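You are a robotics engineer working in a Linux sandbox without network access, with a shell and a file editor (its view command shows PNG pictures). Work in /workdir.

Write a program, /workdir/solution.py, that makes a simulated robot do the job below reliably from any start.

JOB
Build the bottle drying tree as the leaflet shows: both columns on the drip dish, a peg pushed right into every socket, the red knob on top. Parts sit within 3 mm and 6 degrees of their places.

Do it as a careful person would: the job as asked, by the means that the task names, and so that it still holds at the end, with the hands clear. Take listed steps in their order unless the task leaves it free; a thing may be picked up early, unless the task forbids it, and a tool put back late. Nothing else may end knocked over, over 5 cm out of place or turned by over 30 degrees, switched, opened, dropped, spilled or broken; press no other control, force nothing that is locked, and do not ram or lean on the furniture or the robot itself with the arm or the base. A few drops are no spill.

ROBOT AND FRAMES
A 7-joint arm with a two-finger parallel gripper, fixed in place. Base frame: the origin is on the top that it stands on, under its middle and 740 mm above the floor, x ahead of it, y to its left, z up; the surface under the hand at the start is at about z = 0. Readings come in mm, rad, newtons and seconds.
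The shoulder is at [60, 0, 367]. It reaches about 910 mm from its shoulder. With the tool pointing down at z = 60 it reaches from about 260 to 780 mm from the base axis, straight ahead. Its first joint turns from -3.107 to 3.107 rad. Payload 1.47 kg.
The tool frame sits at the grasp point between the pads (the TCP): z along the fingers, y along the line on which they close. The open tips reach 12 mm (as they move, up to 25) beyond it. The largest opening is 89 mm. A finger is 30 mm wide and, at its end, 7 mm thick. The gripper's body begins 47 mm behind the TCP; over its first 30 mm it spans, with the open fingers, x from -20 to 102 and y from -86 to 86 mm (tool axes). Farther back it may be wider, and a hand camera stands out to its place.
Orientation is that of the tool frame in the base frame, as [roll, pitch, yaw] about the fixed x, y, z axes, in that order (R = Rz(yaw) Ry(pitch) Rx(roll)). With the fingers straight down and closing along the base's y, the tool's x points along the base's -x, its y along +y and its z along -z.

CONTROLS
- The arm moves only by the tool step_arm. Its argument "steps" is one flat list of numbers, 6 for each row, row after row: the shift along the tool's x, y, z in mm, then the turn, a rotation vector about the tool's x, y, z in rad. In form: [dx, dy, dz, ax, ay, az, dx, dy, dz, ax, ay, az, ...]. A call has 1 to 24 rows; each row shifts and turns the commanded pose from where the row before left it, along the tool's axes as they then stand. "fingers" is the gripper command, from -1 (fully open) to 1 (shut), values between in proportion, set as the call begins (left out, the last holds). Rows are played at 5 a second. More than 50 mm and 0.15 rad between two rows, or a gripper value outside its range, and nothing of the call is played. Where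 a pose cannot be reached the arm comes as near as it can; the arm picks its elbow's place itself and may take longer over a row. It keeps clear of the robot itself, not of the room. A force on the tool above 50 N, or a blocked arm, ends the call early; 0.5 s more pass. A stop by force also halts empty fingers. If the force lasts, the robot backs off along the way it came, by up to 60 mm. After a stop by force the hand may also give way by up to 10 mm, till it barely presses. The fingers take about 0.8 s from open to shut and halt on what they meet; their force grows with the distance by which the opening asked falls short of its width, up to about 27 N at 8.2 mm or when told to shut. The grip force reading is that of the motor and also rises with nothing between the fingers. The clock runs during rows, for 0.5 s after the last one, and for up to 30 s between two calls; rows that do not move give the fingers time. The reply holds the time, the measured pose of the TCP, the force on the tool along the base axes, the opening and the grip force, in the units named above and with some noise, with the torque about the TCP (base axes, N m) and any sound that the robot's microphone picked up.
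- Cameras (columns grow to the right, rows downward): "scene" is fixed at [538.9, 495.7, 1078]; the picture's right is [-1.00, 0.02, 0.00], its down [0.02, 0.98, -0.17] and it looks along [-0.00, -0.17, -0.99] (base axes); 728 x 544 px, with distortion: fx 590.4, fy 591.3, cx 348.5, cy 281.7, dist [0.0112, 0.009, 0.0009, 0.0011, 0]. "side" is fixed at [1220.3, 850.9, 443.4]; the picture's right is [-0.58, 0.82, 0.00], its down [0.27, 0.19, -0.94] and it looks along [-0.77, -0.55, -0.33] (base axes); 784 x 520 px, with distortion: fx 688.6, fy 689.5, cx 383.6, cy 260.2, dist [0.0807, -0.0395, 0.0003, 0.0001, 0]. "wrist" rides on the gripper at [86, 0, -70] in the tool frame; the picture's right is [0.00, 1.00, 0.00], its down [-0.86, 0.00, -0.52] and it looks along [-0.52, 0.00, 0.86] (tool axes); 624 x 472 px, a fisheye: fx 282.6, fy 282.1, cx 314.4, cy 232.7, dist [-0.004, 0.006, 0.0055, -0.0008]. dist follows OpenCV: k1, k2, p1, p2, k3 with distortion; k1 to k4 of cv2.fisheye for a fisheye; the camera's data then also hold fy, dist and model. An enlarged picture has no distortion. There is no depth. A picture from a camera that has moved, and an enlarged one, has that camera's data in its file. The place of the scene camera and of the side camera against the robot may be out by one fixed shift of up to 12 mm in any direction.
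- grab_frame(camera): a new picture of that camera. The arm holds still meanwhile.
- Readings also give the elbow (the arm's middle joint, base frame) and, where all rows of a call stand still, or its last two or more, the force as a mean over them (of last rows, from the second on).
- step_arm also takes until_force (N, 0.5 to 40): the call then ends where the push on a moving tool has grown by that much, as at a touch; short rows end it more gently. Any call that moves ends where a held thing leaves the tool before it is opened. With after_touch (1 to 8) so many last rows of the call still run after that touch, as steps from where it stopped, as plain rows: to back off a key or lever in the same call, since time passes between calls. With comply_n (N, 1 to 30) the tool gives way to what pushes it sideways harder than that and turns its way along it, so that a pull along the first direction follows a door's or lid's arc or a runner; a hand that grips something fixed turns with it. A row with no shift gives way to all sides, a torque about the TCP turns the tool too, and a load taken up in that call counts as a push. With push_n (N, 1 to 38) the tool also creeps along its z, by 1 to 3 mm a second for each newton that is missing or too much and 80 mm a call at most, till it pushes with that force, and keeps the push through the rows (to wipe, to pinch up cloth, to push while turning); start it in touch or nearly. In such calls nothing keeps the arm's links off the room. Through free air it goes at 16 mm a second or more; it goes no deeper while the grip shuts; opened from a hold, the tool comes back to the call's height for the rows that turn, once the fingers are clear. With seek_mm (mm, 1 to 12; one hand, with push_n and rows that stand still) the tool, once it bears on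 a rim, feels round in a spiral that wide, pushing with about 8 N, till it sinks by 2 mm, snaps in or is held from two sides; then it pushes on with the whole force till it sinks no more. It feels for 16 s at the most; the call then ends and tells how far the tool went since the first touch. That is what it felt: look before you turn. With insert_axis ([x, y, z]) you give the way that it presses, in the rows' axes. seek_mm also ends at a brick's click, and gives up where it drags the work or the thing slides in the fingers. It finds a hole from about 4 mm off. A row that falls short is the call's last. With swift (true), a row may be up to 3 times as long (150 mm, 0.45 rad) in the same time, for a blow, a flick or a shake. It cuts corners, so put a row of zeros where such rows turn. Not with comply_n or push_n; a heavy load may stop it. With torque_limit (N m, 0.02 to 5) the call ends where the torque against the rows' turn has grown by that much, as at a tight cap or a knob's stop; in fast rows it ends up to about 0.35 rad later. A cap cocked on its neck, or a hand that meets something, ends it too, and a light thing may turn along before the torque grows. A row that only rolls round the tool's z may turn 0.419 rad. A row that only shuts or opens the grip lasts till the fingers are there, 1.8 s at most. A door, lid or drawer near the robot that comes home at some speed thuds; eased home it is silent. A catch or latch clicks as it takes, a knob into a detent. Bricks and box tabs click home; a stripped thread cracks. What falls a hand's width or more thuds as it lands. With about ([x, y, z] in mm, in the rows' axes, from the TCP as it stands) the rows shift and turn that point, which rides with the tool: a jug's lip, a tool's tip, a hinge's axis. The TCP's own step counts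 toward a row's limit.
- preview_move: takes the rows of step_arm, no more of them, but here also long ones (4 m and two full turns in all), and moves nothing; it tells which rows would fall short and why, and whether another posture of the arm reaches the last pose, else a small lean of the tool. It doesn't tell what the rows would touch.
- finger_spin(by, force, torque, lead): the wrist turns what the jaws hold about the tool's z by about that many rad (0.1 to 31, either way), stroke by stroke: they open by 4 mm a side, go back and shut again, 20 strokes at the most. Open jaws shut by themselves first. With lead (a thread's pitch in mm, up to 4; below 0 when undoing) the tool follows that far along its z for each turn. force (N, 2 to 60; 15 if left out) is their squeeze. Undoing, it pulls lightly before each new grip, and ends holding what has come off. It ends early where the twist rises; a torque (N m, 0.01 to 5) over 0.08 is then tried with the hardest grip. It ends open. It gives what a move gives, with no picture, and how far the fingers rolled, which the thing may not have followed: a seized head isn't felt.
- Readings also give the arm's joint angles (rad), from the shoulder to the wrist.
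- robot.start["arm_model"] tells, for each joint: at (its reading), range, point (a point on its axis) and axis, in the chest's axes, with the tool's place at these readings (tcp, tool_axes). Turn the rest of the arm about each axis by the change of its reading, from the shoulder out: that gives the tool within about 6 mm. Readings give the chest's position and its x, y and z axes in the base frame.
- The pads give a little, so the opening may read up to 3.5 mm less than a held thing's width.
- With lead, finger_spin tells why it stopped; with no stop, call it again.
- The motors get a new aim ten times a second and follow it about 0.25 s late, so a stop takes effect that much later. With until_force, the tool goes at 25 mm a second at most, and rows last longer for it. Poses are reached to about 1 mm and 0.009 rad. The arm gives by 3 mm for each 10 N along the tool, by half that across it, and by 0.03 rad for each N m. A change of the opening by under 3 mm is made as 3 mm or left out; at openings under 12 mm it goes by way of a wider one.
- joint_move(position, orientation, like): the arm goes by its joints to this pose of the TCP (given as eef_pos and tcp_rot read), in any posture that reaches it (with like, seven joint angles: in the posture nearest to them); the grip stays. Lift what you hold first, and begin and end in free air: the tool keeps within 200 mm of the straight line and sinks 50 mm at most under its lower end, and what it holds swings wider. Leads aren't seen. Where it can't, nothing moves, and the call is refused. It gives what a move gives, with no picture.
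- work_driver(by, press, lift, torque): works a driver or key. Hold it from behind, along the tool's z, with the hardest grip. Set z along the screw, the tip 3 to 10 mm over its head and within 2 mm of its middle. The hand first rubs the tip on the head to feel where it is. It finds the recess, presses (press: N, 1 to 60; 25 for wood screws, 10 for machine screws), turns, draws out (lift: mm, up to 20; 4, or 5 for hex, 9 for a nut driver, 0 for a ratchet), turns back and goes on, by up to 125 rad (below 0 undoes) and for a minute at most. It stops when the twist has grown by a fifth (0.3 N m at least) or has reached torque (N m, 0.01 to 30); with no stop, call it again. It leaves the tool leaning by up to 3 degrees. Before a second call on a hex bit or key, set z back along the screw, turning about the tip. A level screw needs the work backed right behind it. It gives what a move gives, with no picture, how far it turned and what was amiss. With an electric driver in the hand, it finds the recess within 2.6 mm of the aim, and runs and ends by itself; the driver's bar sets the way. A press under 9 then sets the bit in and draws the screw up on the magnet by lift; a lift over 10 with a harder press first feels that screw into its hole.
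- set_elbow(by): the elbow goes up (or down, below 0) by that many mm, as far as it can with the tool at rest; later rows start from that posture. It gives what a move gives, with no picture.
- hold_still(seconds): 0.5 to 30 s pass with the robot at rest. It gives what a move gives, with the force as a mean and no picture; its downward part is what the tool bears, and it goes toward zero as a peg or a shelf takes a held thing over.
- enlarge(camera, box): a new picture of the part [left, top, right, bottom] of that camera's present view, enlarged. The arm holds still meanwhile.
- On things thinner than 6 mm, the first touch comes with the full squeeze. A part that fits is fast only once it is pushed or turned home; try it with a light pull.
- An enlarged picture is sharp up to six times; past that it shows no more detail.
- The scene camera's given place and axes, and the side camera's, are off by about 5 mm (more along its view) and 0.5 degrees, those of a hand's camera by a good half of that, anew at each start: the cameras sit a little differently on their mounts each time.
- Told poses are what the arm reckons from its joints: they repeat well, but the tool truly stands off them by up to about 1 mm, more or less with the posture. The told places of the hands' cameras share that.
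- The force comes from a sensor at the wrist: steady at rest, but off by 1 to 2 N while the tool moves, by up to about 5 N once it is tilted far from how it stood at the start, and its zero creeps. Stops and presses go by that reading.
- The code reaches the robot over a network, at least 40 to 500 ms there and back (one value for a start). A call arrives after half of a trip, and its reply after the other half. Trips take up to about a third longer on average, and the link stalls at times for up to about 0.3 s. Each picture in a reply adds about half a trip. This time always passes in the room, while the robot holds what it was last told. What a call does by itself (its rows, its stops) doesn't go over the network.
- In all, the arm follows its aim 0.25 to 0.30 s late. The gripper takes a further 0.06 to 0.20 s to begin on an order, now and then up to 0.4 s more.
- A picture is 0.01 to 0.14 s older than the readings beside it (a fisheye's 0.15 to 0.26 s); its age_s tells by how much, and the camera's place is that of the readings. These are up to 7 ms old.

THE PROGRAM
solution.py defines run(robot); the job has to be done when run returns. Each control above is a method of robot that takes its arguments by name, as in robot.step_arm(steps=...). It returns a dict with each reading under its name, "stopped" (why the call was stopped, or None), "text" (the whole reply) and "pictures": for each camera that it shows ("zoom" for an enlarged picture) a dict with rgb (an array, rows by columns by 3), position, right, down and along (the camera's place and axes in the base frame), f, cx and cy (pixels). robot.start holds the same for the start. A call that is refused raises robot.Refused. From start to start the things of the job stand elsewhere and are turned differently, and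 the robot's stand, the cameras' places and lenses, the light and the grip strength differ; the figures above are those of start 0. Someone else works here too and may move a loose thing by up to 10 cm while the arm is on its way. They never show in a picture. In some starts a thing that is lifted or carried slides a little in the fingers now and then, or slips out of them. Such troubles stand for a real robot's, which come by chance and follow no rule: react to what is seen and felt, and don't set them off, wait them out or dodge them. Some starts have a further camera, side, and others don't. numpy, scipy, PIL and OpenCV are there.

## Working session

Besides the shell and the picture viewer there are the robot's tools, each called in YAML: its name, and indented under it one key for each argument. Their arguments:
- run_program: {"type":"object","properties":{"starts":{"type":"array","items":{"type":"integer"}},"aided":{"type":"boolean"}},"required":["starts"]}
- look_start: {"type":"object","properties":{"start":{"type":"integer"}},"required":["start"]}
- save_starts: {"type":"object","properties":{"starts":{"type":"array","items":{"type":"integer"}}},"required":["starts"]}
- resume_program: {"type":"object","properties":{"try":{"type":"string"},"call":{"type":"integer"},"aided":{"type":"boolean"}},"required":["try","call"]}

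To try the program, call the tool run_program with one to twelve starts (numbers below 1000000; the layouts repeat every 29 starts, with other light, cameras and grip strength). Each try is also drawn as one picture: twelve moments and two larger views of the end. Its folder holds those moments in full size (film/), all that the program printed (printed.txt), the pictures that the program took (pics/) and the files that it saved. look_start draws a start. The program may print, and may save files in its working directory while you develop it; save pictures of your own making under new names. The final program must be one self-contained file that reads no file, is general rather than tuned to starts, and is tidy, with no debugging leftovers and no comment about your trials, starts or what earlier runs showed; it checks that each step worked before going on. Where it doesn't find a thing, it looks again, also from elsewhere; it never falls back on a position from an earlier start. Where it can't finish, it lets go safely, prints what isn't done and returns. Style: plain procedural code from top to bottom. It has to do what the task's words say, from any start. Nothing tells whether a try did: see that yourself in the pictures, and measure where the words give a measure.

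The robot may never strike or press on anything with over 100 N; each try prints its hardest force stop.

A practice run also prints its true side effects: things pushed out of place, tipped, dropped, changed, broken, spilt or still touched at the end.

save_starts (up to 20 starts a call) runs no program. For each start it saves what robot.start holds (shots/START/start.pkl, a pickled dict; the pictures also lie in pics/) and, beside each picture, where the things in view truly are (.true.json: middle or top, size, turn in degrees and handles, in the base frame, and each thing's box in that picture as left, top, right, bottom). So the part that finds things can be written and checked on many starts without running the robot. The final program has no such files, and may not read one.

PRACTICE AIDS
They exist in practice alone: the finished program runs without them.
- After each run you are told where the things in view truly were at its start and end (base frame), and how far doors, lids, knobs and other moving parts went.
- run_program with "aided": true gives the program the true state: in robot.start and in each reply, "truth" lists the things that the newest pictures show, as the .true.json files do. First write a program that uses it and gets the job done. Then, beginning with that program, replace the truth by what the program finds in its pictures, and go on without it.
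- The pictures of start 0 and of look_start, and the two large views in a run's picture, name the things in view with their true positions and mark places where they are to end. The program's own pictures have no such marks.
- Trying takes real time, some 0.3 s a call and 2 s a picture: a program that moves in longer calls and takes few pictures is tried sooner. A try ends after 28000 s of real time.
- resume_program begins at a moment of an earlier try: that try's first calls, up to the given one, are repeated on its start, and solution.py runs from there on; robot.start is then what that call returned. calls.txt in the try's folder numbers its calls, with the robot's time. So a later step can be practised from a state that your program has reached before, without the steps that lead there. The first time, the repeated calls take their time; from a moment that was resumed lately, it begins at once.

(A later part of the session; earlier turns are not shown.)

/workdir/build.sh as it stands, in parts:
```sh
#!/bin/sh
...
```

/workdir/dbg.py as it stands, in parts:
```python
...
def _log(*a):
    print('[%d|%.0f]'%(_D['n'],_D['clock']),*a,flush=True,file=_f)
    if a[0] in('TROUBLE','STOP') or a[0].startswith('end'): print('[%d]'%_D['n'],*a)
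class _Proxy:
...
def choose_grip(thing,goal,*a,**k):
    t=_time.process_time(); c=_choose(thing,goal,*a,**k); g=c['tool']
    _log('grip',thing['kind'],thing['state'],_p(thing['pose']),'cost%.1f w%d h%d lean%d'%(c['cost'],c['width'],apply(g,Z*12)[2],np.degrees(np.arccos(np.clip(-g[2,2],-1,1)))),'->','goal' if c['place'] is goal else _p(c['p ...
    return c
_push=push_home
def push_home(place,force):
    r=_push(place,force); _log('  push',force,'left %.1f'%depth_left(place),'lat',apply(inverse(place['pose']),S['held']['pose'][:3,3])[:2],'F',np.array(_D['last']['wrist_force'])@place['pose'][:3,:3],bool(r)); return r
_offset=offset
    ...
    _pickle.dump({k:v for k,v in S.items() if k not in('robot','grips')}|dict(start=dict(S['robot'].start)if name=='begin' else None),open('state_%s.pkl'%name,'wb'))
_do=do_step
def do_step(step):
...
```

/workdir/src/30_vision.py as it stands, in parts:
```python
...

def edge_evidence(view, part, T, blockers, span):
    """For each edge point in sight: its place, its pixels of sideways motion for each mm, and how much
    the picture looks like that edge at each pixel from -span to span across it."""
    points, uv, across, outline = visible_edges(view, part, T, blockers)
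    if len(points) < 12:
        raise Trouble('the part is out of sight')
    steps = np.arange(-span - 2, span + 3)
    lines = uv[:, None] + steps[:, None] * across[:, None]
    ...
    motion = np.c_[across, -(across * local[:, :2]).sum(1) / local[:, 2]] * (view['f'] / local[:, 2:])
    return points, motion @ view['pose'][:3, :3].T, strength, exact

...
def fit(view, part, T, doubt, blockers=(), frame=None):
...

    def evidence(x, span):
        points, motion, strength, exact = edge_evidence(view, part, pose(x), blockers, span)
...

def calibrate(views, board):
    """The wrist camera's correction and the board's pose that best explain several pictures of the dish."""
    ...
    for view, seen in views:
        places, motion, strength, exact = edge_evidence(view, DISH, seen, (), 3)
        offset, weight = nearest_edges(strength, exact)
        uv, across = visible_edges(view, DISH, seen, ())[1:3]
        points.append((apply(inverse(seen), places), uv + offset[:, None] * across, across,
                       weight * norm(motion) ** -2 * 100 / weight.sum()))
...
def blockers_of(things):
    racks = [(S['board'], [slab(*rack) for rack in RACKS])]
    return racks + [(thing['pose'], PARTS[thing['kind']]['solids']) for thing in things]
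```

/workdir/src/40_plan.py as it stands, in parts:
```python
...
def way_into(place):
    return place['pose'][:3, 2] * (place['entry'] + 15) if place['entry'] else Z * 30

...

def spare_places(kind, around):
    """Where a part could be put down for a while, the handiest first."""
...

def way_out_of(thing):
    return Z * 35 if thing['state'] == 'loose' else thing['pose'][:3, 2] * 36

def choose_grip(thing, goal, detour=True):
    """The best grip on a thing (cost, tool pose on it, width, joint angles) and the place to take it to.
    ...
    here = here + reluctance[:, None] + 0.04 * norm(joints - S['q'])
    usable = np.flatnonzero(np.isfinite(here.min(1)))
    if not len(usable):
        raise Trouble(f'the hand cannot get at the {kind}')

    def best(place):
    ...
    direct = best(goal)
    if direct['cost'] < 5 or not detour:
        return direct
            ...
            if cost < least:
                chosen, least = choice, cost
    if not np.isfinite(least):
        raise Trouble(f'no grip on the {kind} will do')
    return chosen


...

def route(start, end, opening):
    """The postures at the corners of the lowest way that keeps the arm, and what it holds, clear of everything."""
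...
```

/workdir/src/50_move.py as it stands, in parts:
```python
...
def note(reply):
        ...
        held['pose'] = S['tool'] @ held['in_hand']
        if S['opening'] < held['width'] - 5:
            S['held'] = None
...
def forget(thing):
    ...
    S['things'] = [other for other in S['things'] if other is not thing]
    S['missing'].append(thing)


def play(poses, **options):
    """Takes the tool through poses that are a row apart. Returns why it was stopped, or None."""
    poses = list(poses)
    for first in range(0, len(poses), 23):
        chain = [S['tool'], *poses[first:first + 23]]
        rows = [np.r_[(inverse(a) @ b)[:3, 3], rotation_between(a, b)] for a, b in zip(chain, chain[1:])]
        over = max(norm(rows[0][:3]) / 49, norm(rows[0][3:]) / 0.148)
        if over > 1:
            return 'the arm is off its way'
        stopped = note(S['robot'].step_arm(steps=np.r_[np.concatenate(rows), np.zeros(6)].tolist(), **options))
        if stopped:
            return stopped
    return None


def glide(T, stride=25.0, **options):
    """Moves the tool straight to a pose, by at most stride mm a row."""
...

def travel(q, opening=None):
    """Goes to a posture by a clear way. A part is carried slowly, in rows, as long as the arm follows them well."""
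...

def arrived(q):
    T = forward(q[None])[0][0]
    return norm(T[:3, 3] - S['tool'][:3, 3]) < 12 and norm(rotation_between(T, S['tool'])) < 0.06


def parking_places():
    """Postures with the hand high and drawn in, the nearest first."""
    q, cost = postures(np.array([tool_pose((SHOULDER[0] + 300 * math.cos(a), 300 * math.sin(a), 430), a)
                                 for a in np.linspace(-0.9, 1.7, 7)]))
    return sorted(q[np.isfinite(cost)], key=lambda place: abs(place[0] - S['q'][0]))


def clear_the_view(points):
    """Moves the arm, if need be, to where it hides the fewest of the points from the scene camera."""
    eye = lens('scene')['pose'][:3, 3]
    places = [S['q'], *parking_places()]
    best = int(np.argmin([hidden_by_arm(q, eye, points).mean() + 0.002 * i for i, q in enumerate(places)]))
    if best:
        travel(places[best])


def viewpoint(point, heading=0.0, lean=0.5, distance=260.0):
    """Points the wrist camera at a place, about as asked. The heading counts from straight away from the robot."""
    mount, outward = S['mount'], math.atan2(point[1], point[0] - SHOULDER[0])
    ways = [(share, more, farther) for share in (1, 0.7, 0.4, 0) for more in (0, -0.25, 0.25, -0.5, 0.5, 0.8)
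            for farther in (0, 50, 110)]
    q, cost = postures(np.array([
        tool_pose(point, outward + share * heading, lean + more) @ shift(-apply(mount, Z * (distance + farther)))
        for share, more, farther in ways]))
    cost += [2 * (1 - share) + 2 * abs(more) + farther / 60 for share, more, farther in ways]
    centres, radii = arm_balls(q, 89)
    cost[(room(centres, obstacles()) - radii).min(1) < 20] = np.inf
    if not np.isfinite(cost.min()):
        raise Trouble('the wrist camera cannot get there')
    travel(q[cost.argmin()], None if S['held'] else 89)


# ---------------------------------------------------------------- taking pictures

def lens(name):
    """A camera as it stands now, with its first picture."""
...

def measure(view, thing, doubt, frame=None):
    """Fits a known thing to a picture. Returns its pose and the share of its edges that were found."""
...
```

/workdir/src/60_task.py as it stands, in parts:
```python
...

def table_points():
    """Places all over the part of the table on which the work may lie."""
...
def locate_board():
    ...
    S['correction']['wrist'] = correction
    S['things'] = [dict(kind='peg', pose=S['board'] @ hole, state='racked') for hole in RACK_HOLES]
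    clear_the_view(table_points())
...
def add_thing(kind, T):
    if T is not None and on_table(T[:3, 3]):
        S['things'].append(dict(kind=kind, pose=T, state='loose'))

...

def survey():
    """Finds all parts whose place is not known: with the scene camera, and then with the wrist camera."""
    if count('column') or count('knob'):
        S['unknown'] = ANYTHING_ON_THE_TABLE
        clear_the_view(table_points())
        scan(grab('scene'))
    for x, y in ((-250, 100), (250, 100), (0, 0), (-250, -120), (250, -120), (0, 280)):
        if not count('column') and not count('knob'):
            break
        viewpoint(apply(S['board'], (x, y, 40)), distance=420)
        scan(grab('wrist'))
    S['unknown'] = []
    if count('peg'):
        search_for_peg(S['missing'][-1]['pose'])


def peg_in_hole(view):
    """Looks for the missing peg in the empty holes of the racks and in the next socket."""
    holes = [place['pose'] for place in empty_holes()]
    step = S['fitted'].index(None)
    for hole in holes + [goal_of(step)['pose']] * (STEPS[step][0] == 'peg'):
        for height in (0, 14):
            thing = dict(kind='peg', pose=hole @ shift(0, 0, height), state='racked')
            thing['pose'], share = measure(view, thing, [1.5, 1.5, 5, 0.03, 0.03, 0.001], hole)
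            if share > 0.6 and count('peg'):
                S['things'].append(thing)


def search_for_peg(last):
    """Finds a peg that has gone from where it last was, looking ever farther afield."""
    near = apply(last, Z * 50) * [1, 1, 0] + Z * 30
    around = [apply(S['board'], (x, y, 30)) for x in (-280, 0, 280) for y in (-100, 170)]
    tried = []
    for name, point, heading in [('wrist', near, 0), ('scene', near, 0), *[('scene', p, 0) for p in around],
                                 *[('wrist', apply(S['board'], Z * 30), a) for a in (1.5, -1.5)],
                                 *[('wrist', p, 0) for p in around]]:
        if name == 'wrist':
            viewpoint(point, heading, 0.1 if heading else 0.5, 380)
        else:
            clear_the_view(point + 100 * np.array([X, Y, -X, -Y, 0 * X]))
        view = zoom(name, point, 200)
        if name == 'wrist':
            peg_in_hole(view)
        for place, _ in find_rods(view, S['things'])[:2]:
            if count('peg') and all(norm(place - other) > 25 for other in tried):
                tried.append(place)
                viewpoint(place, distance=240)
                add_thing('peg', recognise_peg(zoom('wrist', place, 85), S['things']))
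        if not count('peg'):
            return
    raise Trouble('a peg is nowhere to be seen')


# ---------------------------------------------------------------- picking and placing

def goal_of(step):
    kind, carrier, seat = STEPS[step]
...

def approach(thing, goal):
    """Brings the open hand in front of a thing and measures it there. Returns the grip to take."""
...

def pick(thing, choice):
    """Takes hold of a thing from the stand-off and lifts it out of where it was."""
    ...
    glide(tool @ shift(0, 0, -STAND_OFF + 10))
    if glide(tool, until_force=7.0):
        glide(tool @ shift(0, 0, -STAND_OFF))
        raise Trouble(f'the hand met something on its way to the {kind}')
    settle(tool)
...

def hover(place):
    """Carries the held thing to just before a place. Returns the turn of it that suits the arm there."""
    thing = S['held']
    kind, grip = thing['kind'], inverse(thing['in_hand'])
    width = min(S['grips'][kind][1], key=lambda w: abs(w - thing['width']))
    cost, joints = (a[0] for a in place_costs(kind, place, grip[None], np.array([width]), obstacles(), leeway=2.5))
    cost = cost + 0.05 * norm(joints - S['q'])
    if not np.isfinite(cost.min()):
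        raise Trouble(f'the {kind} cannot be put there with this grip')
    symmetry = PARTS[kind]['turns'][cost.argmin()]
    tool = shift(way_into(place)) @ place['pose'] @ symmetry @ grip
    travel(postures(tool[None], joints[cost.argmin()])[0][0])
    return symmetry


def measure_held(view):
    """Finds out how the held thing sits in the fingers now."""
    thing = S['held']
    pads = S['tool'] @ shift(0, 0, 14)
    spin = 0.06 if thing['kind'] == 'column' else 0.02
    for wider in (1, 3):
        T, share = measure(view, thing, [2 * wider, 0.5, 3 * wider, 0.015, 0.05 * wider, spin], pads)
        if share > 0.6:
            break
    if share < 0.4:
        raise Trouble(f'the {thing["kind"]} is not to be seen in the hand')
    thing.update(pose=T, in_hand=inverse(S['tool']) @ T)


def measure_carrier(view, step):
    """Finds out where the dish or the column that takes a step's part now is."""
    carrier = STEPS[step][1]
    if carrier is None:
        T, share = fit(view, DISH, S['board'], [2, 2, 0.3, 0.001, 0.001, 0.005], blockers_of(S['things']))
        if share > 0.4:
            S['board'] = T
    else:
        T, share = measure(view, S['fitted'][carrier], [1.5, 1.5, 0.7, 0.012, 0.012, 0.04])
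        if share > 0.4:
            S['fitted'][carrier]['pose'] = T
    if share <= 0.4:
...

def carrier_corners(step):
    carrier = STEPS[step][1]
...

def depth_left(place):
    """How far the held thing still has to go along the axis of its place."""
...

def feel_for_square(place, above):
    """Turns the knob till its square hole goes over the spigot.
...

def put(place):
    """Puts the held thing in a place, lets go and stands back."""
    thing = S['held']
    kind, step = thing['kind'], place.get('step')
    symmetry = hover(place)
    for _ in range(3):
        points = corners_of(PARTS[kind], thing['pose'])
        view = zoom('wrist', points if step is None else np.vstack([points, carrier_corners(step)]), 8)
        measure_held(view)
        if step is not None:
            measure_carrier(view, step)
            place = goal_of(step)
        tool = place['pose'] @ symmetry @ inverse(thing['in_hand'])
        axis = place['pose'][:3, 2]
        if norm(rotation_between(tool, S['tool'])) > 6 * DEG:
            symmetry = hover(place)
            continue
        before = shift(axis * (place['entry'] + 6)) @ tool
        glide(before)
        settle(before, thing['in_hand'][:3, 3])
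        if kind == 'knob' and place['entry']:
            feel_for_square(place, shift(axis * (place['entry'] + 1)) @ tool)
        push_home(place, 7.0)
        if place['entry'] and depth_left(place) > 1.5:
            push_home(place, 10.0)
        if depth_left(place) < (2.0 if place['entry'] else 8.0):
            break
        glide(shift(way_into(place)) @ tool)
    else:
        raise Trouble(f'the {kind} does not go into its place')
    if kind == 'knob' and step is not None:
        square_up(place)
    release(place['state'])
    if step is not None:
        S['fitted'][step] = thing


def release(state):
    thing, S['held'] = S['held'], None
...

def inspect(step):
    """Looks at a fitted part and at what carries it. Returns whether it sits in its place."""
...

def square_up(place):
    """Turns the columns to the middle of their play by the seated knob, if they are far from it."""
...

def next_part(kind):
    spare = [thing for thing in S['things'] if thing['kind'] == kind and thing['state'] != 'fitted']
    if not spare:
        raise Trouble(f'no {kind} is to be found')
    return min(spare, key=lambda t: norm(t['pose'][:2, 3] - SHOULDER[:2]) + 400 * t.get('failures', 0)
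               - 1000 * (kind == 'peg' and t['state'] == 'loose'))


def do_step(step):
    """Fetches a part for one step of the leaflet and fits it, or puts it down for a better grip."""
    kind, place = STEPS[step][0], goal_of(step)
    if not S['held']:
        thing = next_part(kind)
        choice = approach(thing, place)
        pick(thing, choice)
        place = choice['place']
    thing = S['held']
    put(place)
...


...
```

```bash
cd /workdir && cat > shares.py <<'E'
import re,glob,sys,collections,numpy as np
D=collections.defaultdict(list)
for f in sorted(glob.glob(f'runs/{sys.argv[1]}_*/log.txt')):
    L=open(f).read().split('\n'); s=f.split('/')[1][9:]
    for i,l in enumerate(L):
        m=re.search(r'fit (\w+) (\w+) (\d+) ([\d.]+)',l)
        if not m: continue
        nx=L[i+1]; pv=L[i-1]
        ctx='inspect' if 'offset' in nx else 'held' if 'in hand' in nx else 'carrier' if 'in hand' in pv else 'approach' if '] grip' in pv else 'carrier2' if i+2<len(L) and 'offset' in L[i+2] else None
        if ctx: D[ctx,m[1]].append((float(m[4]),s,int(m[3])))
for k,v in sorted(D.items()):
    v.sort(); print(k,len(v),'med %.2f'%v[len(v)//2][0],' '.join('%.2f(%s:%d)'%x for x in v[:4]))
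E
python3 shares.py 017; grep -h "slid" runs/017_*/log.txt | awk '{$1="";print}' | python3 -c "
import sys,re,numpy as np
v=np.array([[float(x) for x in re.findall(r'-?\d+\.\d*',l)] for l in sys.stdin]); print(np.sort(np.linalg.norm(v[:,:3],axis=1))[-8:],np.sort(np.linalg.norm(v[:,3:],axis=1))[-8:])"; grep -c "travel dq" runs/017_*/log.txt; grep -h "travel dq" runs/017_start{2,9,11,13,14,16,24}/log.txt | head -20; cat sub.py; cat t4.py
```

```text
('approach', 'column') 22 med 0.89 0.02(18:115) 0.79(22:113) 0.83(28:19) 0.85(13:19)
('approach', 'knob') 9 med 0.91 0.00(24:204) 0.89(13:210) 0.90(2:210) 0.91(11:205)
('approach', 'peg') 72 med 0.93 0.71(18:137) 0.73(9:98) 0.74(14:183) 0.80(11:128)
('carrier', 'column') 87 med 0.80 0.60(14:192) 0.65(9:165) 0.68(2:158) 0.68(9:227)
('carrier', 'dish') 10 med 0.93 0.90(14:28) 0.91(17:28) 0.91(2:28) 0.93(16:29)
('carrier2', 'column') 94 med 0.79 0.61(9:131) 0.63(24:257) 0.66(9:113) 0.67(11:252)
('carrier2', 'dish') 10 med 1.00 0.97(13:36) 0.99(11:35) 0.99(14:36) 0.99(16:36)
('held', 'column') 26 med 0.82 0.77(13:28) 0.78(2:28) 0.78(22:28) 0.79(18:25)
('held', 'knob') 7 med 0.68 0.62(2:219) 0.62(9:227) 0.64(14:213) 0.68(16:218)
('held', 'peg') 72 med 0.79 0.61(24:45) 0.61(24:196) 0.68(2:47) 0.68(24:64)
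('inspect', 'column') 25 med 0.84 0.65(9:280) 0.69(11:249) 0.74(14:252) 0.75(13:254)
('inspect', 'knob') 7 med 0.85 0.82(11:252) 0.83(2:261) 0.85(14:255) 0.85(9:283)
('inspect', 'peg') 72 med 0.93 0.75(13:76) 0.79(18:54) 0.80(18:214) 0.81(9:173)
[1.75499288 1.99499373 2.64196896 2.73678644 2.84604989 4.42040722
 4.9132474  6.60151498] [0.92736185 1.22065556 1.42478068 1.53297097 1.81107703 2.20227155
 2.20227155 2.23606798]
runs/017_start11/log.txt:0
runs/017_start13/log.txt:0
runs/017_start14/log.txt:0
runs/017_start16/log.txt:0
runs/017_start17/log.txt:0
runs/017_start18/log.txt:0
runs/017_start2/log.txt:0
runs/017_start21/log.txt:0
runs/017_start22/log.txt:0
runs/017_start24/log.txt:1
runs/017_start28/log.txt:8
runs/017_start9/log.txt:0
[28|48]   travel dq [-0.53, 0.19, 0.77, 0.06, -0.54, -0.3, 0.32] q [0.08, 1.01, 0.0, 1.4, 0.91, 1.87, -2.57]
def sub(p,pairs):
    s=open(p).read()
    for a,b in pairs:
        if isinstance(a,tuple):
            i=s.index(a[0]); j=s.index(a[1],i) if a[1] else len(s); s=s[:i]+b+s[j:]
        else:
            assert a in s,a
            s=s.replace(a,b)
    open(p,'w').write(s)
exec(open('lib.py').read())
t=time.time()
S['grips']={k:list_grips(k) for k in PARTS}; print({k:len(v[0]) for k,v in S['grips'].items()},time.time()-t)
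def desc(c,T):
    tool=T@c['tool']; g=c['tool']
    return 'c%.1f w%d h%d tilt%d q4=%.2f'%(c['cost'],c['width'],apply(g,Z*12)[2],np.degrees(np.arccos(np.clip(-tool[2,2],-1,1))),c['q'][3])
def trial(s,pos,hd,tl):
    th=truth(s); dish=[t for t in th if t['name']=='drip dish'][0]
    S.update(board=shift(*dish['centre'][:2],0)@turn(Z*(dish['yaw']+180)*DEG),unknown=[],held=None,things=[],q=np.array([.6,0,0,2,0,1,0]))
    S['things']+=[dict(kind='peg',pose=S['board']@h,state='racked') for h in RACK_HOLES[4:]]
    c1=S['board']@shift(0,0,HUB_TOP)
    S['things']+=[dict(kind='column',pose=c1,state='fitted')]+[dict(kind='peg',pose=c1@k,state='fitted') for k in PEG_SEATS]
    thing=dict(kind='column',pose=resting(PARTS['column'],np.array(pos),hd*DEG,tl*DEG,45*DEG if tl else 0),state='loose'); S['things'].append(thing)
    goal=dict(pose=c1@COLUMN_TOP,entry=26,state='fitted'); out=[]; t=time.time()
    for i in range(4):
        try: c=choose_grip(thing,goal)
        except Trouble as e: out.append(str(e)); break
        out.append(desc(c,thing['pose'])+('' if c['place'] is goal else ' ->t%d'%np.degrees(np.arccos(min(1,c['place']['pose'][2,2])))))
        thing['pose']=c['place']['pose']
        if c['place'] is goal: break
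    print(s,pos,hd,tl,' | '.join(out),'%.0fs'%(time.time()-t))
if __name__=='__main__':
  trial(2,(820,419,0),9,0); trial(2,(840,429,0),9,0); trial(2,(855,429,0),29,0); trial(2,(855,429,0),70,0)
  for h in(70,90,110,-90,180): trial(22,(725,562,0),h,113)
```

```bash
cd /workdir
python3 - <<'E'
exec(open('sub.py').read())
sub('src/40_plan.py',[
("    return place['pose'][:3, 2] * (place['entry'] + 15) if place['entry'] else Z * 30",
 "    return place['pose'][:3, 2] * (place['entry'] + 32) if place['entry'] else Z * 36"),
(("def spare_places(kind, around):","def way_out_of"),'''def spare_places(kind, around, rests=None):
    """Where a part could be put down for a while, the handiest first."""
    part, places = PARTS[kind], empty_holes() if kind == 'peg' else []
    spots = [apply(S['board'], (x, y, 0)) for x in (-200, -100, 0, 100, 200) for y in (195, -170)]
    spots = [p for p in spots if room(p + Z * 60, [o for o in around if o is not TABLE[0]]) > 47 and on_table(p)
             and room(p + Z * 100, around) > 80]
    spots = sorted(spots, key=lambda p: abs(norm((p - SHOULDER)[:2]) - 520))[:3]
    for tilt, roll in rests or part['rests'][kind == 'peg':]:
        for p in spots:
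            home = math.atan2(-p[1], SHOULDER[0] - p[0])
            headings = (0, 30, -30, 60, -60, 90, -90, 120, -120) if tilt else (0, 30, 60) if kind == 'column' else (0,)
            for heading in headings:
                T = resting(part, p, home + heading * DEG, tilt, roll)
                above_ground = apply(T, part['balls'][:, :3]) + Z * 25
                if (room(above_ground, around) - part['balls'][:, 3]).min() > 12:
                    places.append(dict(pose=T, entry=0.0, state='loose'))
    return places


'''),
("def choose_grip(thing, goal, detour=True):","def choose_grip(thing, goal):"),
("""    if not len(usable):
        raise Trouble(f'the hand cannot get at the {kind}')
""","""    if not len(usable):
        return dict(cost=np.inf)
"""),
("    if direct['cost'] < 5 or not detour:","    if direct['cost'] < 5 + 6 * thing['detours']:"),
("""                chosen, least = choice, cost
    if not np.isfinite(least):
        raise Trouble(f'no grip on the {kind} will do')
    return chosen
""","""                chosen, least = dict(choice, cost=cost), cost
    return chosen


def held_costs(place):
    \"\"\"How awkward the present grip is at a place, in each of the held part's turns, and the joint angles for it.\"\"\"
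    thing = S['held']
    width = min(S['grips'][thing['kind']][1], key=lambda w: abs(w - thing['width']))
    cost, joints = place_costs(thing['kind'], place, inverse(thing['in_hand'])[None], np.array([width]), obstacles(), 2.5)
    return cost[0] + 0.05 * norm(joints[0] - S['q']), joints[0]


def place_for_held(wanted):
    \"\"\"The first of the wanted places that the present grip serves for, or else a spare place.\"\"\"
    thing, around = S['held'], obstacles()
    up = thing['pose'][2, :3]
    as_it_hangs = [(math.acos(np.clip(up[2], -1, 1)), math.atan2(up[1], -up[0]))]
    for place in wanted + spare_places(thing['kind'], around) + spare_places(thing['kind'], around, as_it_hangs):
        if np.isfinite(held_costs(place)[0].min()):
            return place
    raise Trouble(f'there is no place for the {thing["kind"]}')
"""),
(("def route(start, end, opening):",None),'''def gaps_along(q):
    """The centres of the balls of the arm and of what it holds, and their distances from everything else."""
    centres, radii = arm_balls(q, S['opening'])
    if S['held']:
        balls = PARTS[S['held']['kind']]['balls']
        centres = np.concatenate([apply(forward(q)[0] @ S['held']['in_hand'], balls[:, :3]), centres], 1)
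        radii = np.r_[balls[:, 3], radii]
    return centres, room(centres, obstacles()) - radii


def route(start, end):
    """The postures at the corners of the lowest way that keeps clear of everything, or None."""
    heights = (0, 50, 100, 160, 230, 310)
    ups, downs = ([raised(q, h) for h in heights] for q in (start, end))
    best, best_slack = None, -np.inf
    for i, j in sorted(np.ndindex(len(heights), len(heights)), key=lambda ij: heights[ij[0]] + heights[ij[1]]):
        corners = [start] + [ups[i]] * (i > 0) + [downs[j]] * (j > 0) + [end]
        path = sweep(corners)
        fine = np.linspace(path[:-1], path[1:], 3, endpoint=False).swapaxes(0, 1).reshape(-1, 7)
        centres, gaps = gaps_along(np.vstack([fine, end]))
        wanted = np.minimum(np.minimum(*[gaps[k] - 1 + 0.15 * norm(centres - centres[k]) for k in (0, -1)]), 22)
        slack = (gaps - wanted).min()
        if slack > best_slack and (gaps - np.minimum(np.minimum(gaps[0], gaps[-1]) - 1, 5)).min() > 0:
            best, best_slack = corners, slack
        if best_slack > -2:
            break
    return best


'''),
])
sub('src/50_move.py',[
("""        if S['opening'] < held['width'] - 5:""","""        if S['opening'] < 5:"""),
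("""    S['missing'].append(thing)
""","""    S['last seen'] = thing['pose']
"""),
(("def play(poses","def glide"),'''def play(poses, **options):
    """Takes the tool through poses that are a row apart. Returns why it was stopped, or None."""
    poses = list(poses)
    for first in range(0, len(poses), 23):
        chain = [S['tool'], *poses[first:first + 23]]
        rows = [np.r_[(inverse(a) @ b)[:3, 3], rotation_between(a, b)] for a, b in zip(chain, chain[1:])]
        if norm(rows[0][:3]) > 49 or norm(rows[0][3:]) > 0.148:
            return 'the arm is off its way'
        stopped = note(S['robot'].step_arm(steps=np.r_[np.concatenate(rows), np.zeros(6)].tolist(), **options))
        if stopped:
            return stopped
    return None


'''),
(("def travel(q","def parking_places"),'''def arrived(q):
    T = forward(q[None])[0][0]
    return norm(T[:3, 3] - S['tool'][:3, 3]) < 8 and norm(rotation_between(T, S['tool'])) < 0.03


def carry(path):
    """Follows postures slowly, in rows. Gives up where the arm, which picks its own elbow, strays from them."""
    for piece in np.array_split(path[1:], math.ceil((len(path) - 1) / 14)):
        if play(forward(piece)[0]):
            raise Trouble('the arm met something on its way')
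        if not arrived(piece[-1]) or np.abs(S['q'] - piece[-1]).max() > 0.5:
            return arrived(path[-1]) and gaps_along(S['q'][None])[1][0, -3:].min() > 75
    return True


def clear_route(q):
    """A way to a posture. Where there is none from here, the hand first backs away to where it has more room."""
    for _ in range(4):
        corners = route(S['q'], q)
        if corners:
            return corners
        centres, gaps = gaps_along(S['q'][None])
        around, inward = obstacles(), (SHOULDER - S['tool'][:3, 3]) * [1, 1, 0]
        ways = [Z * 60 + 15 * inward / norm(inward), -60 * S['tool'][:3, 2], 60 * inward / norm(inward)]
        gains = [(room(centres + np.outer([0.3, 0.6, 1], way)[:, None], around) - room(centres, around) + gaps).min()
                 for way in ways]
        if max(gains) < min(gaps.min() - 1, 5):
            break
        glide(shift(ways[int(np.argmax(gains))]) @ S['tool'])
    raise Trouble('there is no clear way for the arm')


def travel(q, opening=None):
    """Goes to a posture by a clear way."""
    if opening is not None and abs(opening - S['opening']) > 4:
        set_fingers(opening)
    if S['held'] and carry(sweep(clear_route(q))):
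        return
    corners = clear_route(q)
    if any(swing(a, b) for a, b in zip(corners, corners[1:])) or not arrived(q):
        raise Trouble('the arm did not get where it was sent')


'''),
('''    """Points the wrist camera at a place, about as asked. The heading counts from straight away from the robot."""
''','''    """Points the wrist camera at a place, about as asked, and returns whether it could.

    The heading counts from straight away from the robot."""
'''),
("""    if not np.isfinite(cost.min()):
        raise Trouble('the wrist camera cannot get there')
    travel(q[cost.argmin()], None if S['held'] else 89)
""","""    if not np.isfinite(cost.min()):
        return False
    travel(q[cost.argmin()], None if S['held'] else 89)
    return True
"""),
(("def measure(view",None),'''def measure(view, thing, doubt, frame=None, guess=None):
    """Fits a known thing to a picture. Returns its pose and the share of its edges that were found."""
    others = [other for other in S['things'] if other is not thing]
    guess = thing['pose'] if guess is None else guess
    return fit(view, PARTS[thing['kind']], guess, doubt, blockers_of(others), frame)


'''),
])
E
grep -n "out of sight" src/*.py
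```

```text
src/30_vision.py:113:        raise Trouble('the part is out of sight')
```

```bash
cd /workdir && python3 - <<'E'
exec(open('sub.py').read())
sub('src/30_vision.py',[
('''def edge_evidence(view, part, T, blockers, span):
    """For each edge point in sight: its place, its pixels of sideways motion for each mm, and how much
    the picture looks like that edge at each pixel from -span to span across it."""
    points, uv, across, outline = visible_edges(view, part, T, blockers)
    if len(points) < 12:
        raise Trouble('the part is out of sight')
''','''def edge_evidence(view, part, edges, span):
    """For each edge point: its pixels of sideways motion for each mm, how much the picture looks like
    that edge at each pixel from -span to span across it, and the exact offsets of those pixels' edges."""
    points, uv, across, outline = edges
'''),
("    return points, motion @ view['pose'][:3, :3].T, strength, exact","    return motion @ view['pose'][:3, :3].T, strength, exact"),
(("    def evidence(x, span):","def calibrate"),'''    def evidence(x, edges, span):
        motion, strength, exact = edge_evidence(view, part, edges, span)
        arm = edges[0] - apply(frame, x[:3] * doubt[:3])
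        return np.c_[motion @ axes, np.cross(arm, motion) @ axes] * doubt, strength, exact

    def search(x, edges, scale):
        span = int(np.clip(3 * norm(evidence(x, edges, 2)[0]).mean() * scale, 8, 90))
        J, strength, _ = evidence(x, edges, span)
        strength[:, [0, -1]] = 0
        rows, mean, root = np.arange(len(J)), np.zeros(6), np.eye(6) * scale
        for blur in np.geomspace(max(span / 9, 1.5), 1.0, 7):
            field = np.minimum(gaussian_filter1d(strength, blur, axis=1) * blur * 2.5, 0.9)
            tries = mean + random.standard_normal((1200, 6)) @ root.T
            columns = np.clip(np.rint(tries @ J.T).astype(int) + span, 0, 2 * span)
            score = field[rows, columns].mean(1) - 0.004 * ((x + tries) ** 2).sum(1)
            best = tries[np.argsort(-score)[:40]]
            mean, root = best[:10].mean(0), np.linalg.cholesky(1.3 * np.cov(best.T) + 1e-9 * np.eye(6))
        return x + mean, 0.0

    def refine(x, edges, span):
        J, strength, exact = evidence(x, edges, span)
        offset, weight = nearest_edges(strength, exact)
        weighted = J.T * weight / 2
        return (x + np.linalg.solve(weighted @ J + np.eye(6), weighted @ offset - x),
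                float(np.mean((np.abs(offset) < 1.5) & (weight > 0.04))))

    x, share = np.zeros(6), 0.0
    for stage, size in [(search, 1.0), (search, 0.35)] + [(refine, span) for span in (7, 5, 4, 3, 3)]:
        edges = visible_edges(view, part, pose(x), blockers)
        if len(edges[0]) < 12:
            return T, 0.0
        x, share = stage(x, edges, size)
    return pose(x), share


'''),
("""        places, motion, strength, exact = edge_evidence(view, DISH, seen, (), 3)
        offset, weight = nearest_edges(strength, exact)
        uv, across = visible_edges(view, DISH, seen, ())[1:3]
""","""        places, uv, across, _ = edges = visible_edges(view, DISH, seen, ())
        motion, strength, exact = edge_evidence(view, DISH, edges, 3)
        offset, weight = nearest_edges(strength, exact)
"""),
("""    return racks + [(thing['pose'], PARTS[thing['kind']]['solids']) for thing in things]
""","""    return racks + [(thing['pose'], PARTS[thing['kind']]['solids']) for thing in things]


"""),
])
sub('src/60_task.py',[
("""        S['things'].append(dict(kind=kind, pose=T, state='loose'))""","""        S['things'].append(new_thing(kind, T, 'loose'))"""),
("""[dict(kind='peg', pose=S['board'] @ hole, state='racked') for hole in RACK_HOLES]""","""[new_thing('peg', S['board'] @ hole, 'racked') for hole in RACK_HOLES]"""),
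("""def table_points():""",'''def new_thing(kind, T, state):
    """A part that is 'loose', 'racked' (standing in a hole or on a spigot), 'held' or 'fitted'."""
    return dict(kind=kind, pose=T, state=state, failures=0, detours=0)


def table_points():'''),
(("def survey():","def peg_in_hole"),'''def survey():
    """Finds all parts whose place is not known: with the scene camera, and then with the wrist camera."""
    if count('column') or count('knob'):
        S['unknown'] = ANYTHING_ON_THE_TABLE
        clear_the_view(table_points())
        scan(grab('scene'))
    spots = [(x, y, 0) for y in (100, -120, 280) for x in (0, -250, 250)] + [(0, 0, 1.3), (0, 0, -1.3)]
    for x, y, heading in spots:
        if (count('column') or count('knob')) and viewpoint(apply(S['board'], (x, y, 40)), heading, distance=420):
            scan(grab('wrist'))
    S['unknown'] = []
    while count('peg'):
        search_for_peg(S['last seen'])


'''),
(("def peg_in_hole","# ---------------------------------------------------------------- picking"),'''def peg_in_hole(view):
    """A peg that stands in a hole of the racks or of the tree that should be empty, or None."""
    holes = [place['pose'] for place in empty_holes()] + [
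        goal_of(step)['pose'] for step, (kind, carrier, _) in enumerate(STEPS)
        if kind == 'peg' and S['fitted'][carrier] and not S['fitted'][step]]
    for hole in holes:
        if all(norm(thing['pose'][:3, 3] - hole[:3, 3]) > 8 for thing in S['things'] if thing['kind'] == 'peg'):
            thing = new_thing('peg', hole @ shift(0, 0, 4), 'racked')
            thing['pose'], share = measure(view, thing, [1, 1, 6, 0.03, 0.03, 0.001], hole)
            if share > 0.65 and in_sight(view, thing):
                return thing
    return None


def search_for_peg(last):
    """Finds a peg that has gone from where it last was, looking ever farther afield."""
    near, middle = apply(last, Z * 50) * [1, 1, 0] + Z * 30, apply(S['board'], Z * 30)
    around = [apply(S['board'], (x, y, 30)) for x in (-280, 0, 280) for y in (-100, 170)]
    missing, tried = count('peg'), []
    for name, point, heading in [('wrist', near, 0), ('scene', near, 0), *[('scene', p, 0) for p in around],
                                 *[('wrist', middle, a) for a in (0, 1.5, -1.5)], *[('wrist', p, 0) for p in around]]:
        if name == 'scene':
            clear_the_view(point + 100 * np.array([X, Y, -X, -Y, 0 * X]))
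        elif not viewpoint(point, heading, 0.1 if heading else 0.5, 380):
            continue
        view = zoom(name, point, 200)
        standing = peg_in_hole(view) if name == 'wrist' else None
        if standing:
            S['things'].append(standing)
        for place, _ in find_rods(view, S['things'])[:2]:
            if count('peg') == missing and all(norm(place - other) > 25 for other in tried):
                tried.append(place)
                if viewpoint(place, distance=240):
                    add_thing('peg', recognise_peg(zoom('wrist', place, 85), S['things']))
        if count('peg') < missing:
            return
    raise Trouble('a peg is nowhere to be seen')


'''),
(("def approach(thing","def pick"),'''def plan_grip(thing, goal):
    """The best grip on a thing. A loose peg may go in with either end."""
    ends = [thing['pose']]
    if thing['kind'] == 'peg' and thing['state'] == 'loose':
        ends.append(thing['pose'] @ turn_about(Z * PEG_LENGTH / 2, X * math.pi))
    choices = []
    for thing['pose'] in ends:
        choices.append((choose_grip(thing, goal), thing['pose']))
    choice, thing['pose'] = min(choices, key=lambda pair: pair[0]['cost'])
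    if not np.isfinite(choice['cost']):
        raise Trouble(f'no grip on the {thing["kind"]} will do')
    return choice


def approach(thing, goal):
    """Brings the open hand in front of a thing and measures it there. Returns the grip to take."""
    kind = thing['kind']
    for _ in range(4):
        choice = plan_grip(thing, goal)
        before, loose = thing['pose'], thing['state'] == 'loose'
        tool = before @ choice['tool'] @ shift(0, 0, -STAND_OFF)
        travel(postures(tool[None], choice['q'])[0][0], choice['width'] + PLAY)
        view = zoom('wrist', corners_of(PARTS[kind], before), 20 if loose else 10)
        T, share = measure(view, thing, [6, 6, 3, 0.04, 0.04, 0.1] if loose else [1.5, 1.5, 2, 0.02, 0.02, 0.02])
        if share < 0.55:
            forget(thing)
            raise Trouble(f'the {kind} is not where it was')
        if kind != 'column':
            T = T @ turn(Z * rotation_between(T, before)[2])
        thing['pose'] = T
        moved = apply(T @ choice['tool'], Z * 12) - apply(before @ choice['tool'], Z * 12)
        if norm(moved) < 12 and norm(rotation_between(T, before)) < 10 * DEG:
            return choice
    raise Trouble(f'the {kind} does not stay put')


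'''),
(("def hover(place):","def carrier_corners"),'''def hover(place):
    """Carries the held thing to a little way before a place. Returns the turn of it that suits the arm there."""
    thing = S['held']
    cost, joints = held_costs(place)
    if not np.isfinite(cost.min()):
        raise Trouble(f'the {thing["kind"]} cannot be put there with this grip')
    symmetry = PARTS[thing['kind']]['turns'][cost.argmin()]
    tool = shift(way_into(place)) @ place['pose'] @ symmetry @ inverse(thing['in_hand'])
    travel(postures(tool[None], joints[cost.argmin()])[0][0])
    return symmetry


def measure_held(view, suspicious):
    """Finds out how the held thing sits in the fingers now. It may have slid far, downwards or lengthwise."""
    thing = S['held']
    pads, across = S['tool'] @ shift(0, 0, 14), S['tool'][:3, 1]
    doubt = np.array([2, 0.5, 3, 0.015, 0.05, 0.06 if thing['kind'] == 'column' else 0.02])
    T, share = measure(view, thing, doubt, pads)
    if suspicious or share < 0.6:
        ways = [way - across * (way @ across) for way in (-Z, -thing['pose'][:3, 2])]
        for move in [0 * Z] + [way * length for length in (10, 20, 30, 42) for way in ways]:
            other, more = measure(view, thing, doubt * [2, 1, 1.5, 1, 2.5, 1], pads, shift(move) @ thing['pose'])
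            if more > share + 0.02:
                T, share = other, more
    if share < 0.45:
        raise Trouble(f'the {thing["kind"]} is not to be seen in the hand')
    thing.update(pose=T, in_hand=inverse(S['tool']) @ T, width=S['opening'])


def measure_carrier(view, step):
    """Finds out where the dish or the column that takes a step's part now is, if it is in sight."""
    carrier = STEPS[step][1]
    if carrier is None:
        blockers = blockers_of(S['things'])
        if len(visible_edges(view, DISH, S['board'], blockers)[0]) < 60:
            return
        T, share = fit(view, DISH, S['board'], [2, 2, 0.3, 0.001, 0.001, 0.005], blockers)
    elif in_sight(view, S['fitted'][carrier]):
        T, share = measure(view, S['fitted'][carrier], [1.5, 1.5, 0.7, 0.012, 0.012, 0.04])
    else:
        return
    if share < 0.4:
        raise Trouble('the tree is not where it was')
    if carrier is None:
        S['board'] = T
    else:
        S['fitted'][carrier]['pose'] = T


'''),
(("def put(place):","def release"),'''def put(place):
    """Puts the held thing in a place, lets go and stands back."""
    thing = S['held']
    kind, step = thing['kind'], place.get('step')
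    symmetry = hover(place)
    for attempt in range(4):
        points = corners_of(PARTS[kind], thing['pose'])
        view = zoom('wrist', points if step is None else np.vstack([points, carrier_corners(step)]), 8)
        expected = thing['pose']
        measure_held(view, attempt or thing['failures'] > 1 or abs(S['opening'] - thing['width']) > 1.5)
        if step is not None:
            measure_carrier(view, step)
            place = goal_of(step)
        if norm(expected[:3, 3] - thing['pose'][:3, 3]) > 12 or norm(rotation_between(expected, thing['pose'])) > 0.1:
            symmetry = hover(place)
            continue
        tool, axis = place['pose'] @ symmetry @ inverse(thing['in_hand']), place['pose'][:3, 2]
        before = shift(axis * (place['entry'] + 6) if place['entry'] else Z * 10) @ tool
        if not glide(before, until_force=7.0):
            settle(before, thing['in_hand'][:3, 3])
            if kind == 'knob' and place['entry']:
                feel_for_square(place, shift(axis * (place['entry'] + 1)) @ tool)
            if press(place, 7.0) < 1.5 or press(place, 10.0) < (2.0 if place['entry'] else 8.0):
                break
        glide(shift(way_into(place)) @ tool)
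    else:
        raise Trouble(f'the {kind} does not go into its place')
    if kind == 'knob' and step is not None:
        square_up(place)
    release(place['state'])
    if step is not None:
        S['fitted'][step] = thing


'''),
(("def depth_left","def feel_for_square"),'''def axis_of(place):
    return way_into(place) / norm(way_into(place))


def depth_left(place):
    """How far the held thing still has to go to its place."""
    return (S['held']['pose'][:3, 3] - place['pose'][:3, 3]) @ axis_of(place)


def press(place, force):
    """Pushes the held thing towards its place until it bears. Returns how far it then still has to go."""
    glide(shift(-axis_of(place) * (depth_left(place) + 5)) @ S['tool'], until_force=force)
    return depth_left(place)


'''),
("""        tool, axis = place['pose'] @ symmetry @ inverse(thing['in_hand']), place['pose'][:3, 2]
        before = shift(axis * (place['entry'] + 6) if place['entry'] else Z * 10) @ tool
""","""        tool, axis = place['pose'] @ symmetry @ inverse(thing['in_hand']), axis_of(place)
        before = shift(axis * (place['entry'] + 6)) @ tool
"""),
("""            if press(place, 7.0) < 1.5 or press(place, 10.0) < (2.0 if place['entry'] else 8.0):""",
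"""            slack = 1.5 if place['entry'] else 8.0
            if press(place, 7.0) < slack or press(place, 10.0) < slack + 0.5:"""),
(("def inspect(step):","def square_up"),'''def sits_right(view, step):
    """Whether a picture shows a step's part in its place on what carries it."""
    thing, goal = S['fitted'][step], goal_of(step)['pose']
    guess = goal @ level(inverse(goal) @ shift(goal[:3, 3] - thing['pose'][:3, 3]) @ thing['pose'])
    T, share = measure(view, thing, [0.4, 0.4, 2, 0.025, 0.025, 0.04], goal @ shift(0, 0, 12), guess)
    if share < 0.5 or not in_sight(view, thing):
        return False
    thing['pose'] = T
    distance, angle = offset(thing['kind'], T, goal)
    return distance < 2.5 and angle < 5 * DEG


def check_tree():
    """Looks the tree over from up to three sides. A part that is not in its place has to be fitted again."""
    doubtful = [step for step, thing in enumerate(S['fitted']) if thing]
    for heading in (0, 1.2, -1.2):
        if doubtful and viewpoint(apply(S['board'], Z * (110 if S['fitted'][5] is None else 170)), heading, 0.5, 300):
            tree = [corners_of(PARTS[thing['kind']], thing['pose']) for thing in S['fitted'] if thing]
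            view = zoom('wrist', np.vstack(tree), 10)
            doubtful = [step for step in doubtful if not sits_right(view, step)]
    for step in reversed(doubtful):
        if any(S['fitted'][other] for other, (_, carrier, _) in enumerate(STEPS) if carrier == step):
            raise Trouble('a column does not sit right')
        S['fitted'][step]['state'], S['fitted'][step] = 'racked', None


'''),
(("def next_part(kind):",None),'''def next_part(kind):
    """The nearest spare part of a kind, but a fallen peg before the others and a troublesome part last."""
    spare = [thing for thing in S['things'] if thing['kind'] == kind and thing['state'] != 'fitted']
    if not spare:
        raise Trouble(f'no {kind} is to be found')
    return min(spare, key=lambda t: norm(t['pose'][:2, 3] - SHOULDER[:2]) + 600 * t['failures']
               - 1000 * (kind == 'peg' and t['state'] == 'loose'))


def do_step(step):
    """Fetches a part for one step of the leaflet and fits it, or puts it down for a better grip."""
    kind, goal = STEPS[step][0], goal_of(step)
    thing = S['held'] or next_part(kind)
    thing['failures'] += 1
    if S['held']:
        place = place_for_held([goal] if thing['failures'] < 3 else [])
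    else:
        choice = approach(thing, goal)
        thing['failures'], place = 1, choice['place']
        pick(thing, choice)
    put(place)
    thing['failures'] = 0
    if place is not goal:
        thing['detours'] += 1
        return
    view = zoom('wrist', np.vstack([corners_of(PARTS[kind], thing['pose']), carrier_corners(step)]), 8)
    measure_carrier(view, step)
    if not sits_right(view, step):
        raise Trouble(f'the {kind} does not seem to sit right')


def stand_clear():
    """Puts down what the hand still holds, and draws the arm in."""
    if S['held']:
        try:
            put(place_for_held([]))
        except Trouble:
            if S['held']:
                glide(shift(-Z * S['tool'][2, 3]) @ S['tool'], until_force=5.0)
                release('loose')
    travel(parking_places()[0], 89)


def run(robot):
    S.clear()
    S.update(robot=robot, correction=dict(scene=np.eye(4), wrist=np.eye(4)), board=None, things=[], held=None,
             fitted=[None] * len(STEPS), unknown=[box((-2000, -2000, 0), (2000, 2000, 290))],
             grips={kind: list_grips(kind) for kind in PARTS})
    note(robot.start)
    S['mount'] = inverse(S['tool']) @ camera(robot.start['pictures']['wrist'], 'wrist')['told']
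    glide(shift(Z * max(HIGH - S['tool'][2, 3], 0)) @ S['tool'], fingers=-1.0)
    troubles, checked, done = 0, True, False
    while not done and troubles < 14:
        try:
            if not S['things']:
                locate_board()
            if not S['held'] and (not checked or None not in S['fitted']):
                check_tree()
                checked, done = True, None not in S['fitted']
                troubles += not done
            if not done:
                if not S['held']:
                    survey()
                do_step(S['fitted'].index(None))
        except (Trouble, robot.Refused) as trouble:
            print(f'Trouble: {trouble}')
            troubles, checked = troubles + 1, False
    try:
        stand_clear()
    except (Trouble, robot.Refused) as trouble:
        print(f'The arm is not drawn in: {trouble}')
    left = [kind for (kind, _, _), thing in zip(STEPS, S['fitted']) if not thing]
    print('The tree is built.' if done else f'Not done: {", ".join(left) or "the last check of the tree"}.')
'''),
])
sub('src/50_move.py',[
("""    return fit(view, PARTS[thing['kind']], guess, doubt, blockers_of(others), frame)
""",'''    return fit(view, PARTS[thing['kind']], guess, doubt, blockers_of(others), frame)


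def in_sight(view, thing):
    """Whether a picture shows enough of a thing to measure it."""
    others = [other for other in S['things'] if other is not thing]
    return len(visible_edges(view, PARTS[thing['kind']], thing['pose'], blockers_of(others))[0]) >= 40
''')])
sub('dbg.py',[
("def measure_held(view):\n    a=S['held']['in_hand']; _measure_held(view)","def measure_held(view,x):\n    a=S['held']['in_hand']; _measure_held(view,x)"),
("c=_choose(thing,goal,*a,**k); g=c['tool']","c=_choose(thing,goal,*a,**k)\n    if 'tool' not in c: _log('grip none',thing['kind'],_p(thing['pose'])); return c\n    g=c['tool']"),
("_push=push_home\ndef push_home(place,force):","_push=press\ndef press(place,force):"),
("@place['pose'][:3,:3],bool(r))","@place['pose'][:3,:3])"),
("""    if a[0] in('TROUBLE','STOP') or""","""    if a[0] in('STOP',) or"""),
("_do=do_step","""_check=check_tree
def check_tree():
    _log('==== check'); _check()
_carry=carry
def carry(path):
    r=_carry(path)
    if not r: _log('  carry strayed',np.round(S['q'],2).tolist())
    return r
_route=route
def route(a,b):
    r=_route(a,b)
    if r is None: _log('  no route',np.round(a,2).tolist(),np.round(b,2).tolist())
    return r
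_do=do_step"""),
])
E
for f in src/*.py; do echo $f; tail -c 30 $f | od -c | tail -3; done; ./build.sh dbg; python3 -m pyflakes solution.py 2>&1 | head
```

```text
src/10_head.py
0000000   n   g   e   (   -   1   2   0   ,       1   2   1   ,       1
0000020   0   )   ,       0   .   5   )   ]   )   )  \n  \n  \n
0000036
src/20_arm.py
0000000   t   r   e   s   )   )       <       r   a   d   i   i       +
0000020       1   0   )   .   a   n   y   (   1   )  \n  \n  \n
0000036
src/30_vision.py
0000000   s   '   ]   )       f   o   r       t   h   i   n   g       i
0000020   n       t   h   i   n   g   s   ]  \n  \n  \n  \n  \n
0000036
src/40_plan.py
0000000                           b   r   e   a   k  \n                
0000020   r   e   t   u   r   n       b   e   s   t  \n  \n  \n
0000036
src/50_move.py
0000000   c   k   e   r   s   _   o   f   (   o   t   h   e   r   s   )
0000020   )   [   0   ]   )       >   =       4   0  \n  \n  \n
0000036
src/60_task.py
0000000   e       l   a   s   t       c   h   e   c   k       o   f    
0000020   t   h   e       t   r   e   e   "   }   .   '   )  \n
0000036
python3.13: No module named pyflakes
```

```bash
cd /workdir && python3 - <<'E'
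exec(open('sub.py').read())
s=open('src/30_vision.py').read().rstrip('\n')+'\n\n\n'; open('src/30_vision.py','w').write(s)
sub('src/40_plan.py',[
("""    usable = np.flatnonzero(np.isfinite(here.min(1)))
""","""    tools = thing['pose'] @ np.array(PARTS[kind]['turns'])[None] @ grips[:, None]
    for failed in thing['failed grips']:
        here = here + 3 * ((tools[..., :3, :3] * failed[:3, :3]).sum((2, 3)) > 2.6)
    usable = np.flatnonzero(np.isfinite(here.min(1)))
""")])
sub('src/60_task.py',[
("    return dict(kind=kind, pose=T, state=state, failures=0, detours=0)","    return {'kind': kind, 'pose': T, 'state': state, 'failures': 0, 'detours': 0, 'failed grips': []}"),
(("def survey():","    if count('column') or count('knob'):\n        S['unknown']"),'''def look_in(view, kind, places):
    """Adds a missing part that a picture shows on or in one of the places, though perhaps not right home."""
    for place in places:
        if count(kind) and all(norm(t['pose'][:3, 3] - place[:3, 3]) > 8 for t in S['things'] if t['kind'] == kind):
            thing = new_thing(kind, place, 'racked')
            guesses = [place @ shift(0, 0, z) @ turn(Z * a * DEG)
                       for z in (0, 20) for a in ((0, 30, 60) if kind == 'column' else (0,))]
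            thing['pose'], share = max((measure(view, thing, [1, 1, 5, 0.04, 0.04, 0.15], place, T) for T in guesses),
                                       key=lambda result: result[1])
            if share > 0.65 and in_sight(view, thing):
                S['things'].append(thing)


def survey(step):
    """Finds all parts whose place is not known: with the scene camera, and then with the wrist camera."""
    kind, goal = STEPS[step][0], goal_of(step)['pose']
    if count(kind) and S['last seen'] is not None and norm(S['last seen'][:3, 3] - goal[:3, 3]) < 120:
        if viewpoint(apply(goal, PARTS[kind]['middle']), distance=250):
            look_in(zoom('wrist', corners_of(PARTS[kind], goal), 30), kind, [goal])
'''),
(("def peg_in_hole","def search_for_peg"),""),
("""        standing = peg_in_hole(view) if name == 'wrist' else None
        if standing:
            S['things'].append(standing)
""","""        if name == 'wrist':
            look_in(view, 'peg', [hole['pose'] for hole in empty_holes()])
"""),
("""    if glide(tool, until_force=7.0):
""","""    if glide(tool, until_force=7.0):
        thing['failed grips'].append(tool)
"""),
("""            view = zoom('wrist', np.vstack(tree), 10)
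""","""            view = zoom('wrist', np.vstack([*tree, carrier_corners(0)]), 10)
            measure_carrier(view, 0)
"""),
(("def next_part(kind):","def do_step"),'''def next_part(kind, goal):
    """The nearest spare part of a kind. One that is in the way or has fallen comes first, a troublesome one last."""
    spare = [thing for thing in S['things'] if thing['kind'] == kind and thing['state'] != 'fitted']
    if not spare:
        raise Trouble(f'no {kind} is to be found')
    return min(spare, key=lambda t: norm(t['pose'][:2, 3] - SHOULDER[:2]) + 600 * t['failures']
               - 1000 * (kind == 'peg' and t['state'] == 'loose')
               - 9000 * (norm(t['pose'][:3, 3] - goal['pose'][:3, 3]) < 30))


'''),
("next_part(kind)\n    thing['failures']","next_part(kind, goal)\n    thing['failures']"),
(("def run(robot):",None),'''def work(after_trouble):
    """Does the next thing that is to be done. Returns whether the tree is built and checked."""
    if not S['things']:
        locate_board()
    if not S['held']:
        if None in S['fitted']:
            survey(S['fitted'].index(None))
        if after_trouble or None not in S['fitted']:
            check_tree()
    if None not in S['fitted']:
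        return True
    do_step(S['fitted'].index(None))
    return False


def run(robot):
    S.clear()
    S.update({'robot': robot, 'correction': dict(scene=np.eye(4), wrist=np.eye(4)), 'board': None, 'things': [],
              'held': None, 'last seen': None, 'fitted': [None] * len(STEPS),
              'unknown': [box((-2000, -2000, 0), (2000, 2000, 290))],
              'grips': {kind: list_grips(kind) for kind in PARTS}})
    note(robot.start)
    S['mount'] = inverse(S['tool']) @ camera(robot.start['pictures']['wrist'], 'wrist')['told']
    glide(shift(Z * max(HIGH - S['tool'][2, 3], 0)) @ S['tool'], fingers=-1.0)
    done, troubles = False, []
    for _ in range(45):
        try:
            done, troubles = work(bool(troubles)), []
        except (Trouble, robot.Refused) as trouble:
            print(f'Trouble: {trouble}.')
            troubles.append(str(trouble))
        if done or len(troubles) == 10 or any(troubles.count(text) == 4 for text in troubles):
            break
    try:
        stand_clear()
    except (Trouble, robot.Refused) as trouble:
        print(f'The arm is not drawn in: {trouble}.')
    left = [kind for (kind, _, _), thing in zip(STEPS, S['fitted']) if not thing]
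    print('The tree is built.' if done else f'Not done: {", ".join(left) or "the last check of the tree"}.')
'''),
])
E
./build.sh dbg; sed -i 's/thing=dict(kind=.column.,pose=\(.*\),state=.loose.); S/thing=new_thing("column",\1,"loose"); S/; s/try: c=choose_grip/try: c=plan_grip/' t4.py; sed -i "s/thing\['pose'\]=c\['place'\]\['pose'\]/thing['pose']=c['place']['pose']; thing['detours']+=1/" t4.py; python3 t4.py
```

```text
{'column': 327, 'peg': 14, 'knob': 50} 0.1566944122314453
2 (820, 419, 0) 9 0 c3.0 w16 h111 tilt59 q4=0.58 0s
2 (840, 429, 0) 9 0 c7.1 w19 h47 tilt68 q4=0.59 1s
2 (855, 429, 0) 29 0 no grip on the column will do 0s
2 (855, 429, 0) 70 0 no grip on the column will do 0s
22 (725, 562, 0) 70 113 c8.3 w36 h4 tilt47 q4=0.78 ->t113 | c1.7 w36 h75 tilt33 q4=1.75 1s
22 (725, 562, 0) 90 113 c9.5 w19 h40 tilt41 q4=0.69 ->t113 | c1.6 w36 h75 tilt33 q4=1.39 2s
22 (725, 562, 0) 110 113 c6.8 w19 h44 tilt57 q4=0.72 1s
22 (725, 562, 0) -90 113 no grip on the column will do 0s
22 (725, 562, 0) 180 113 c6.9 w19 h45 tilt40 q4=0.68 1s
```

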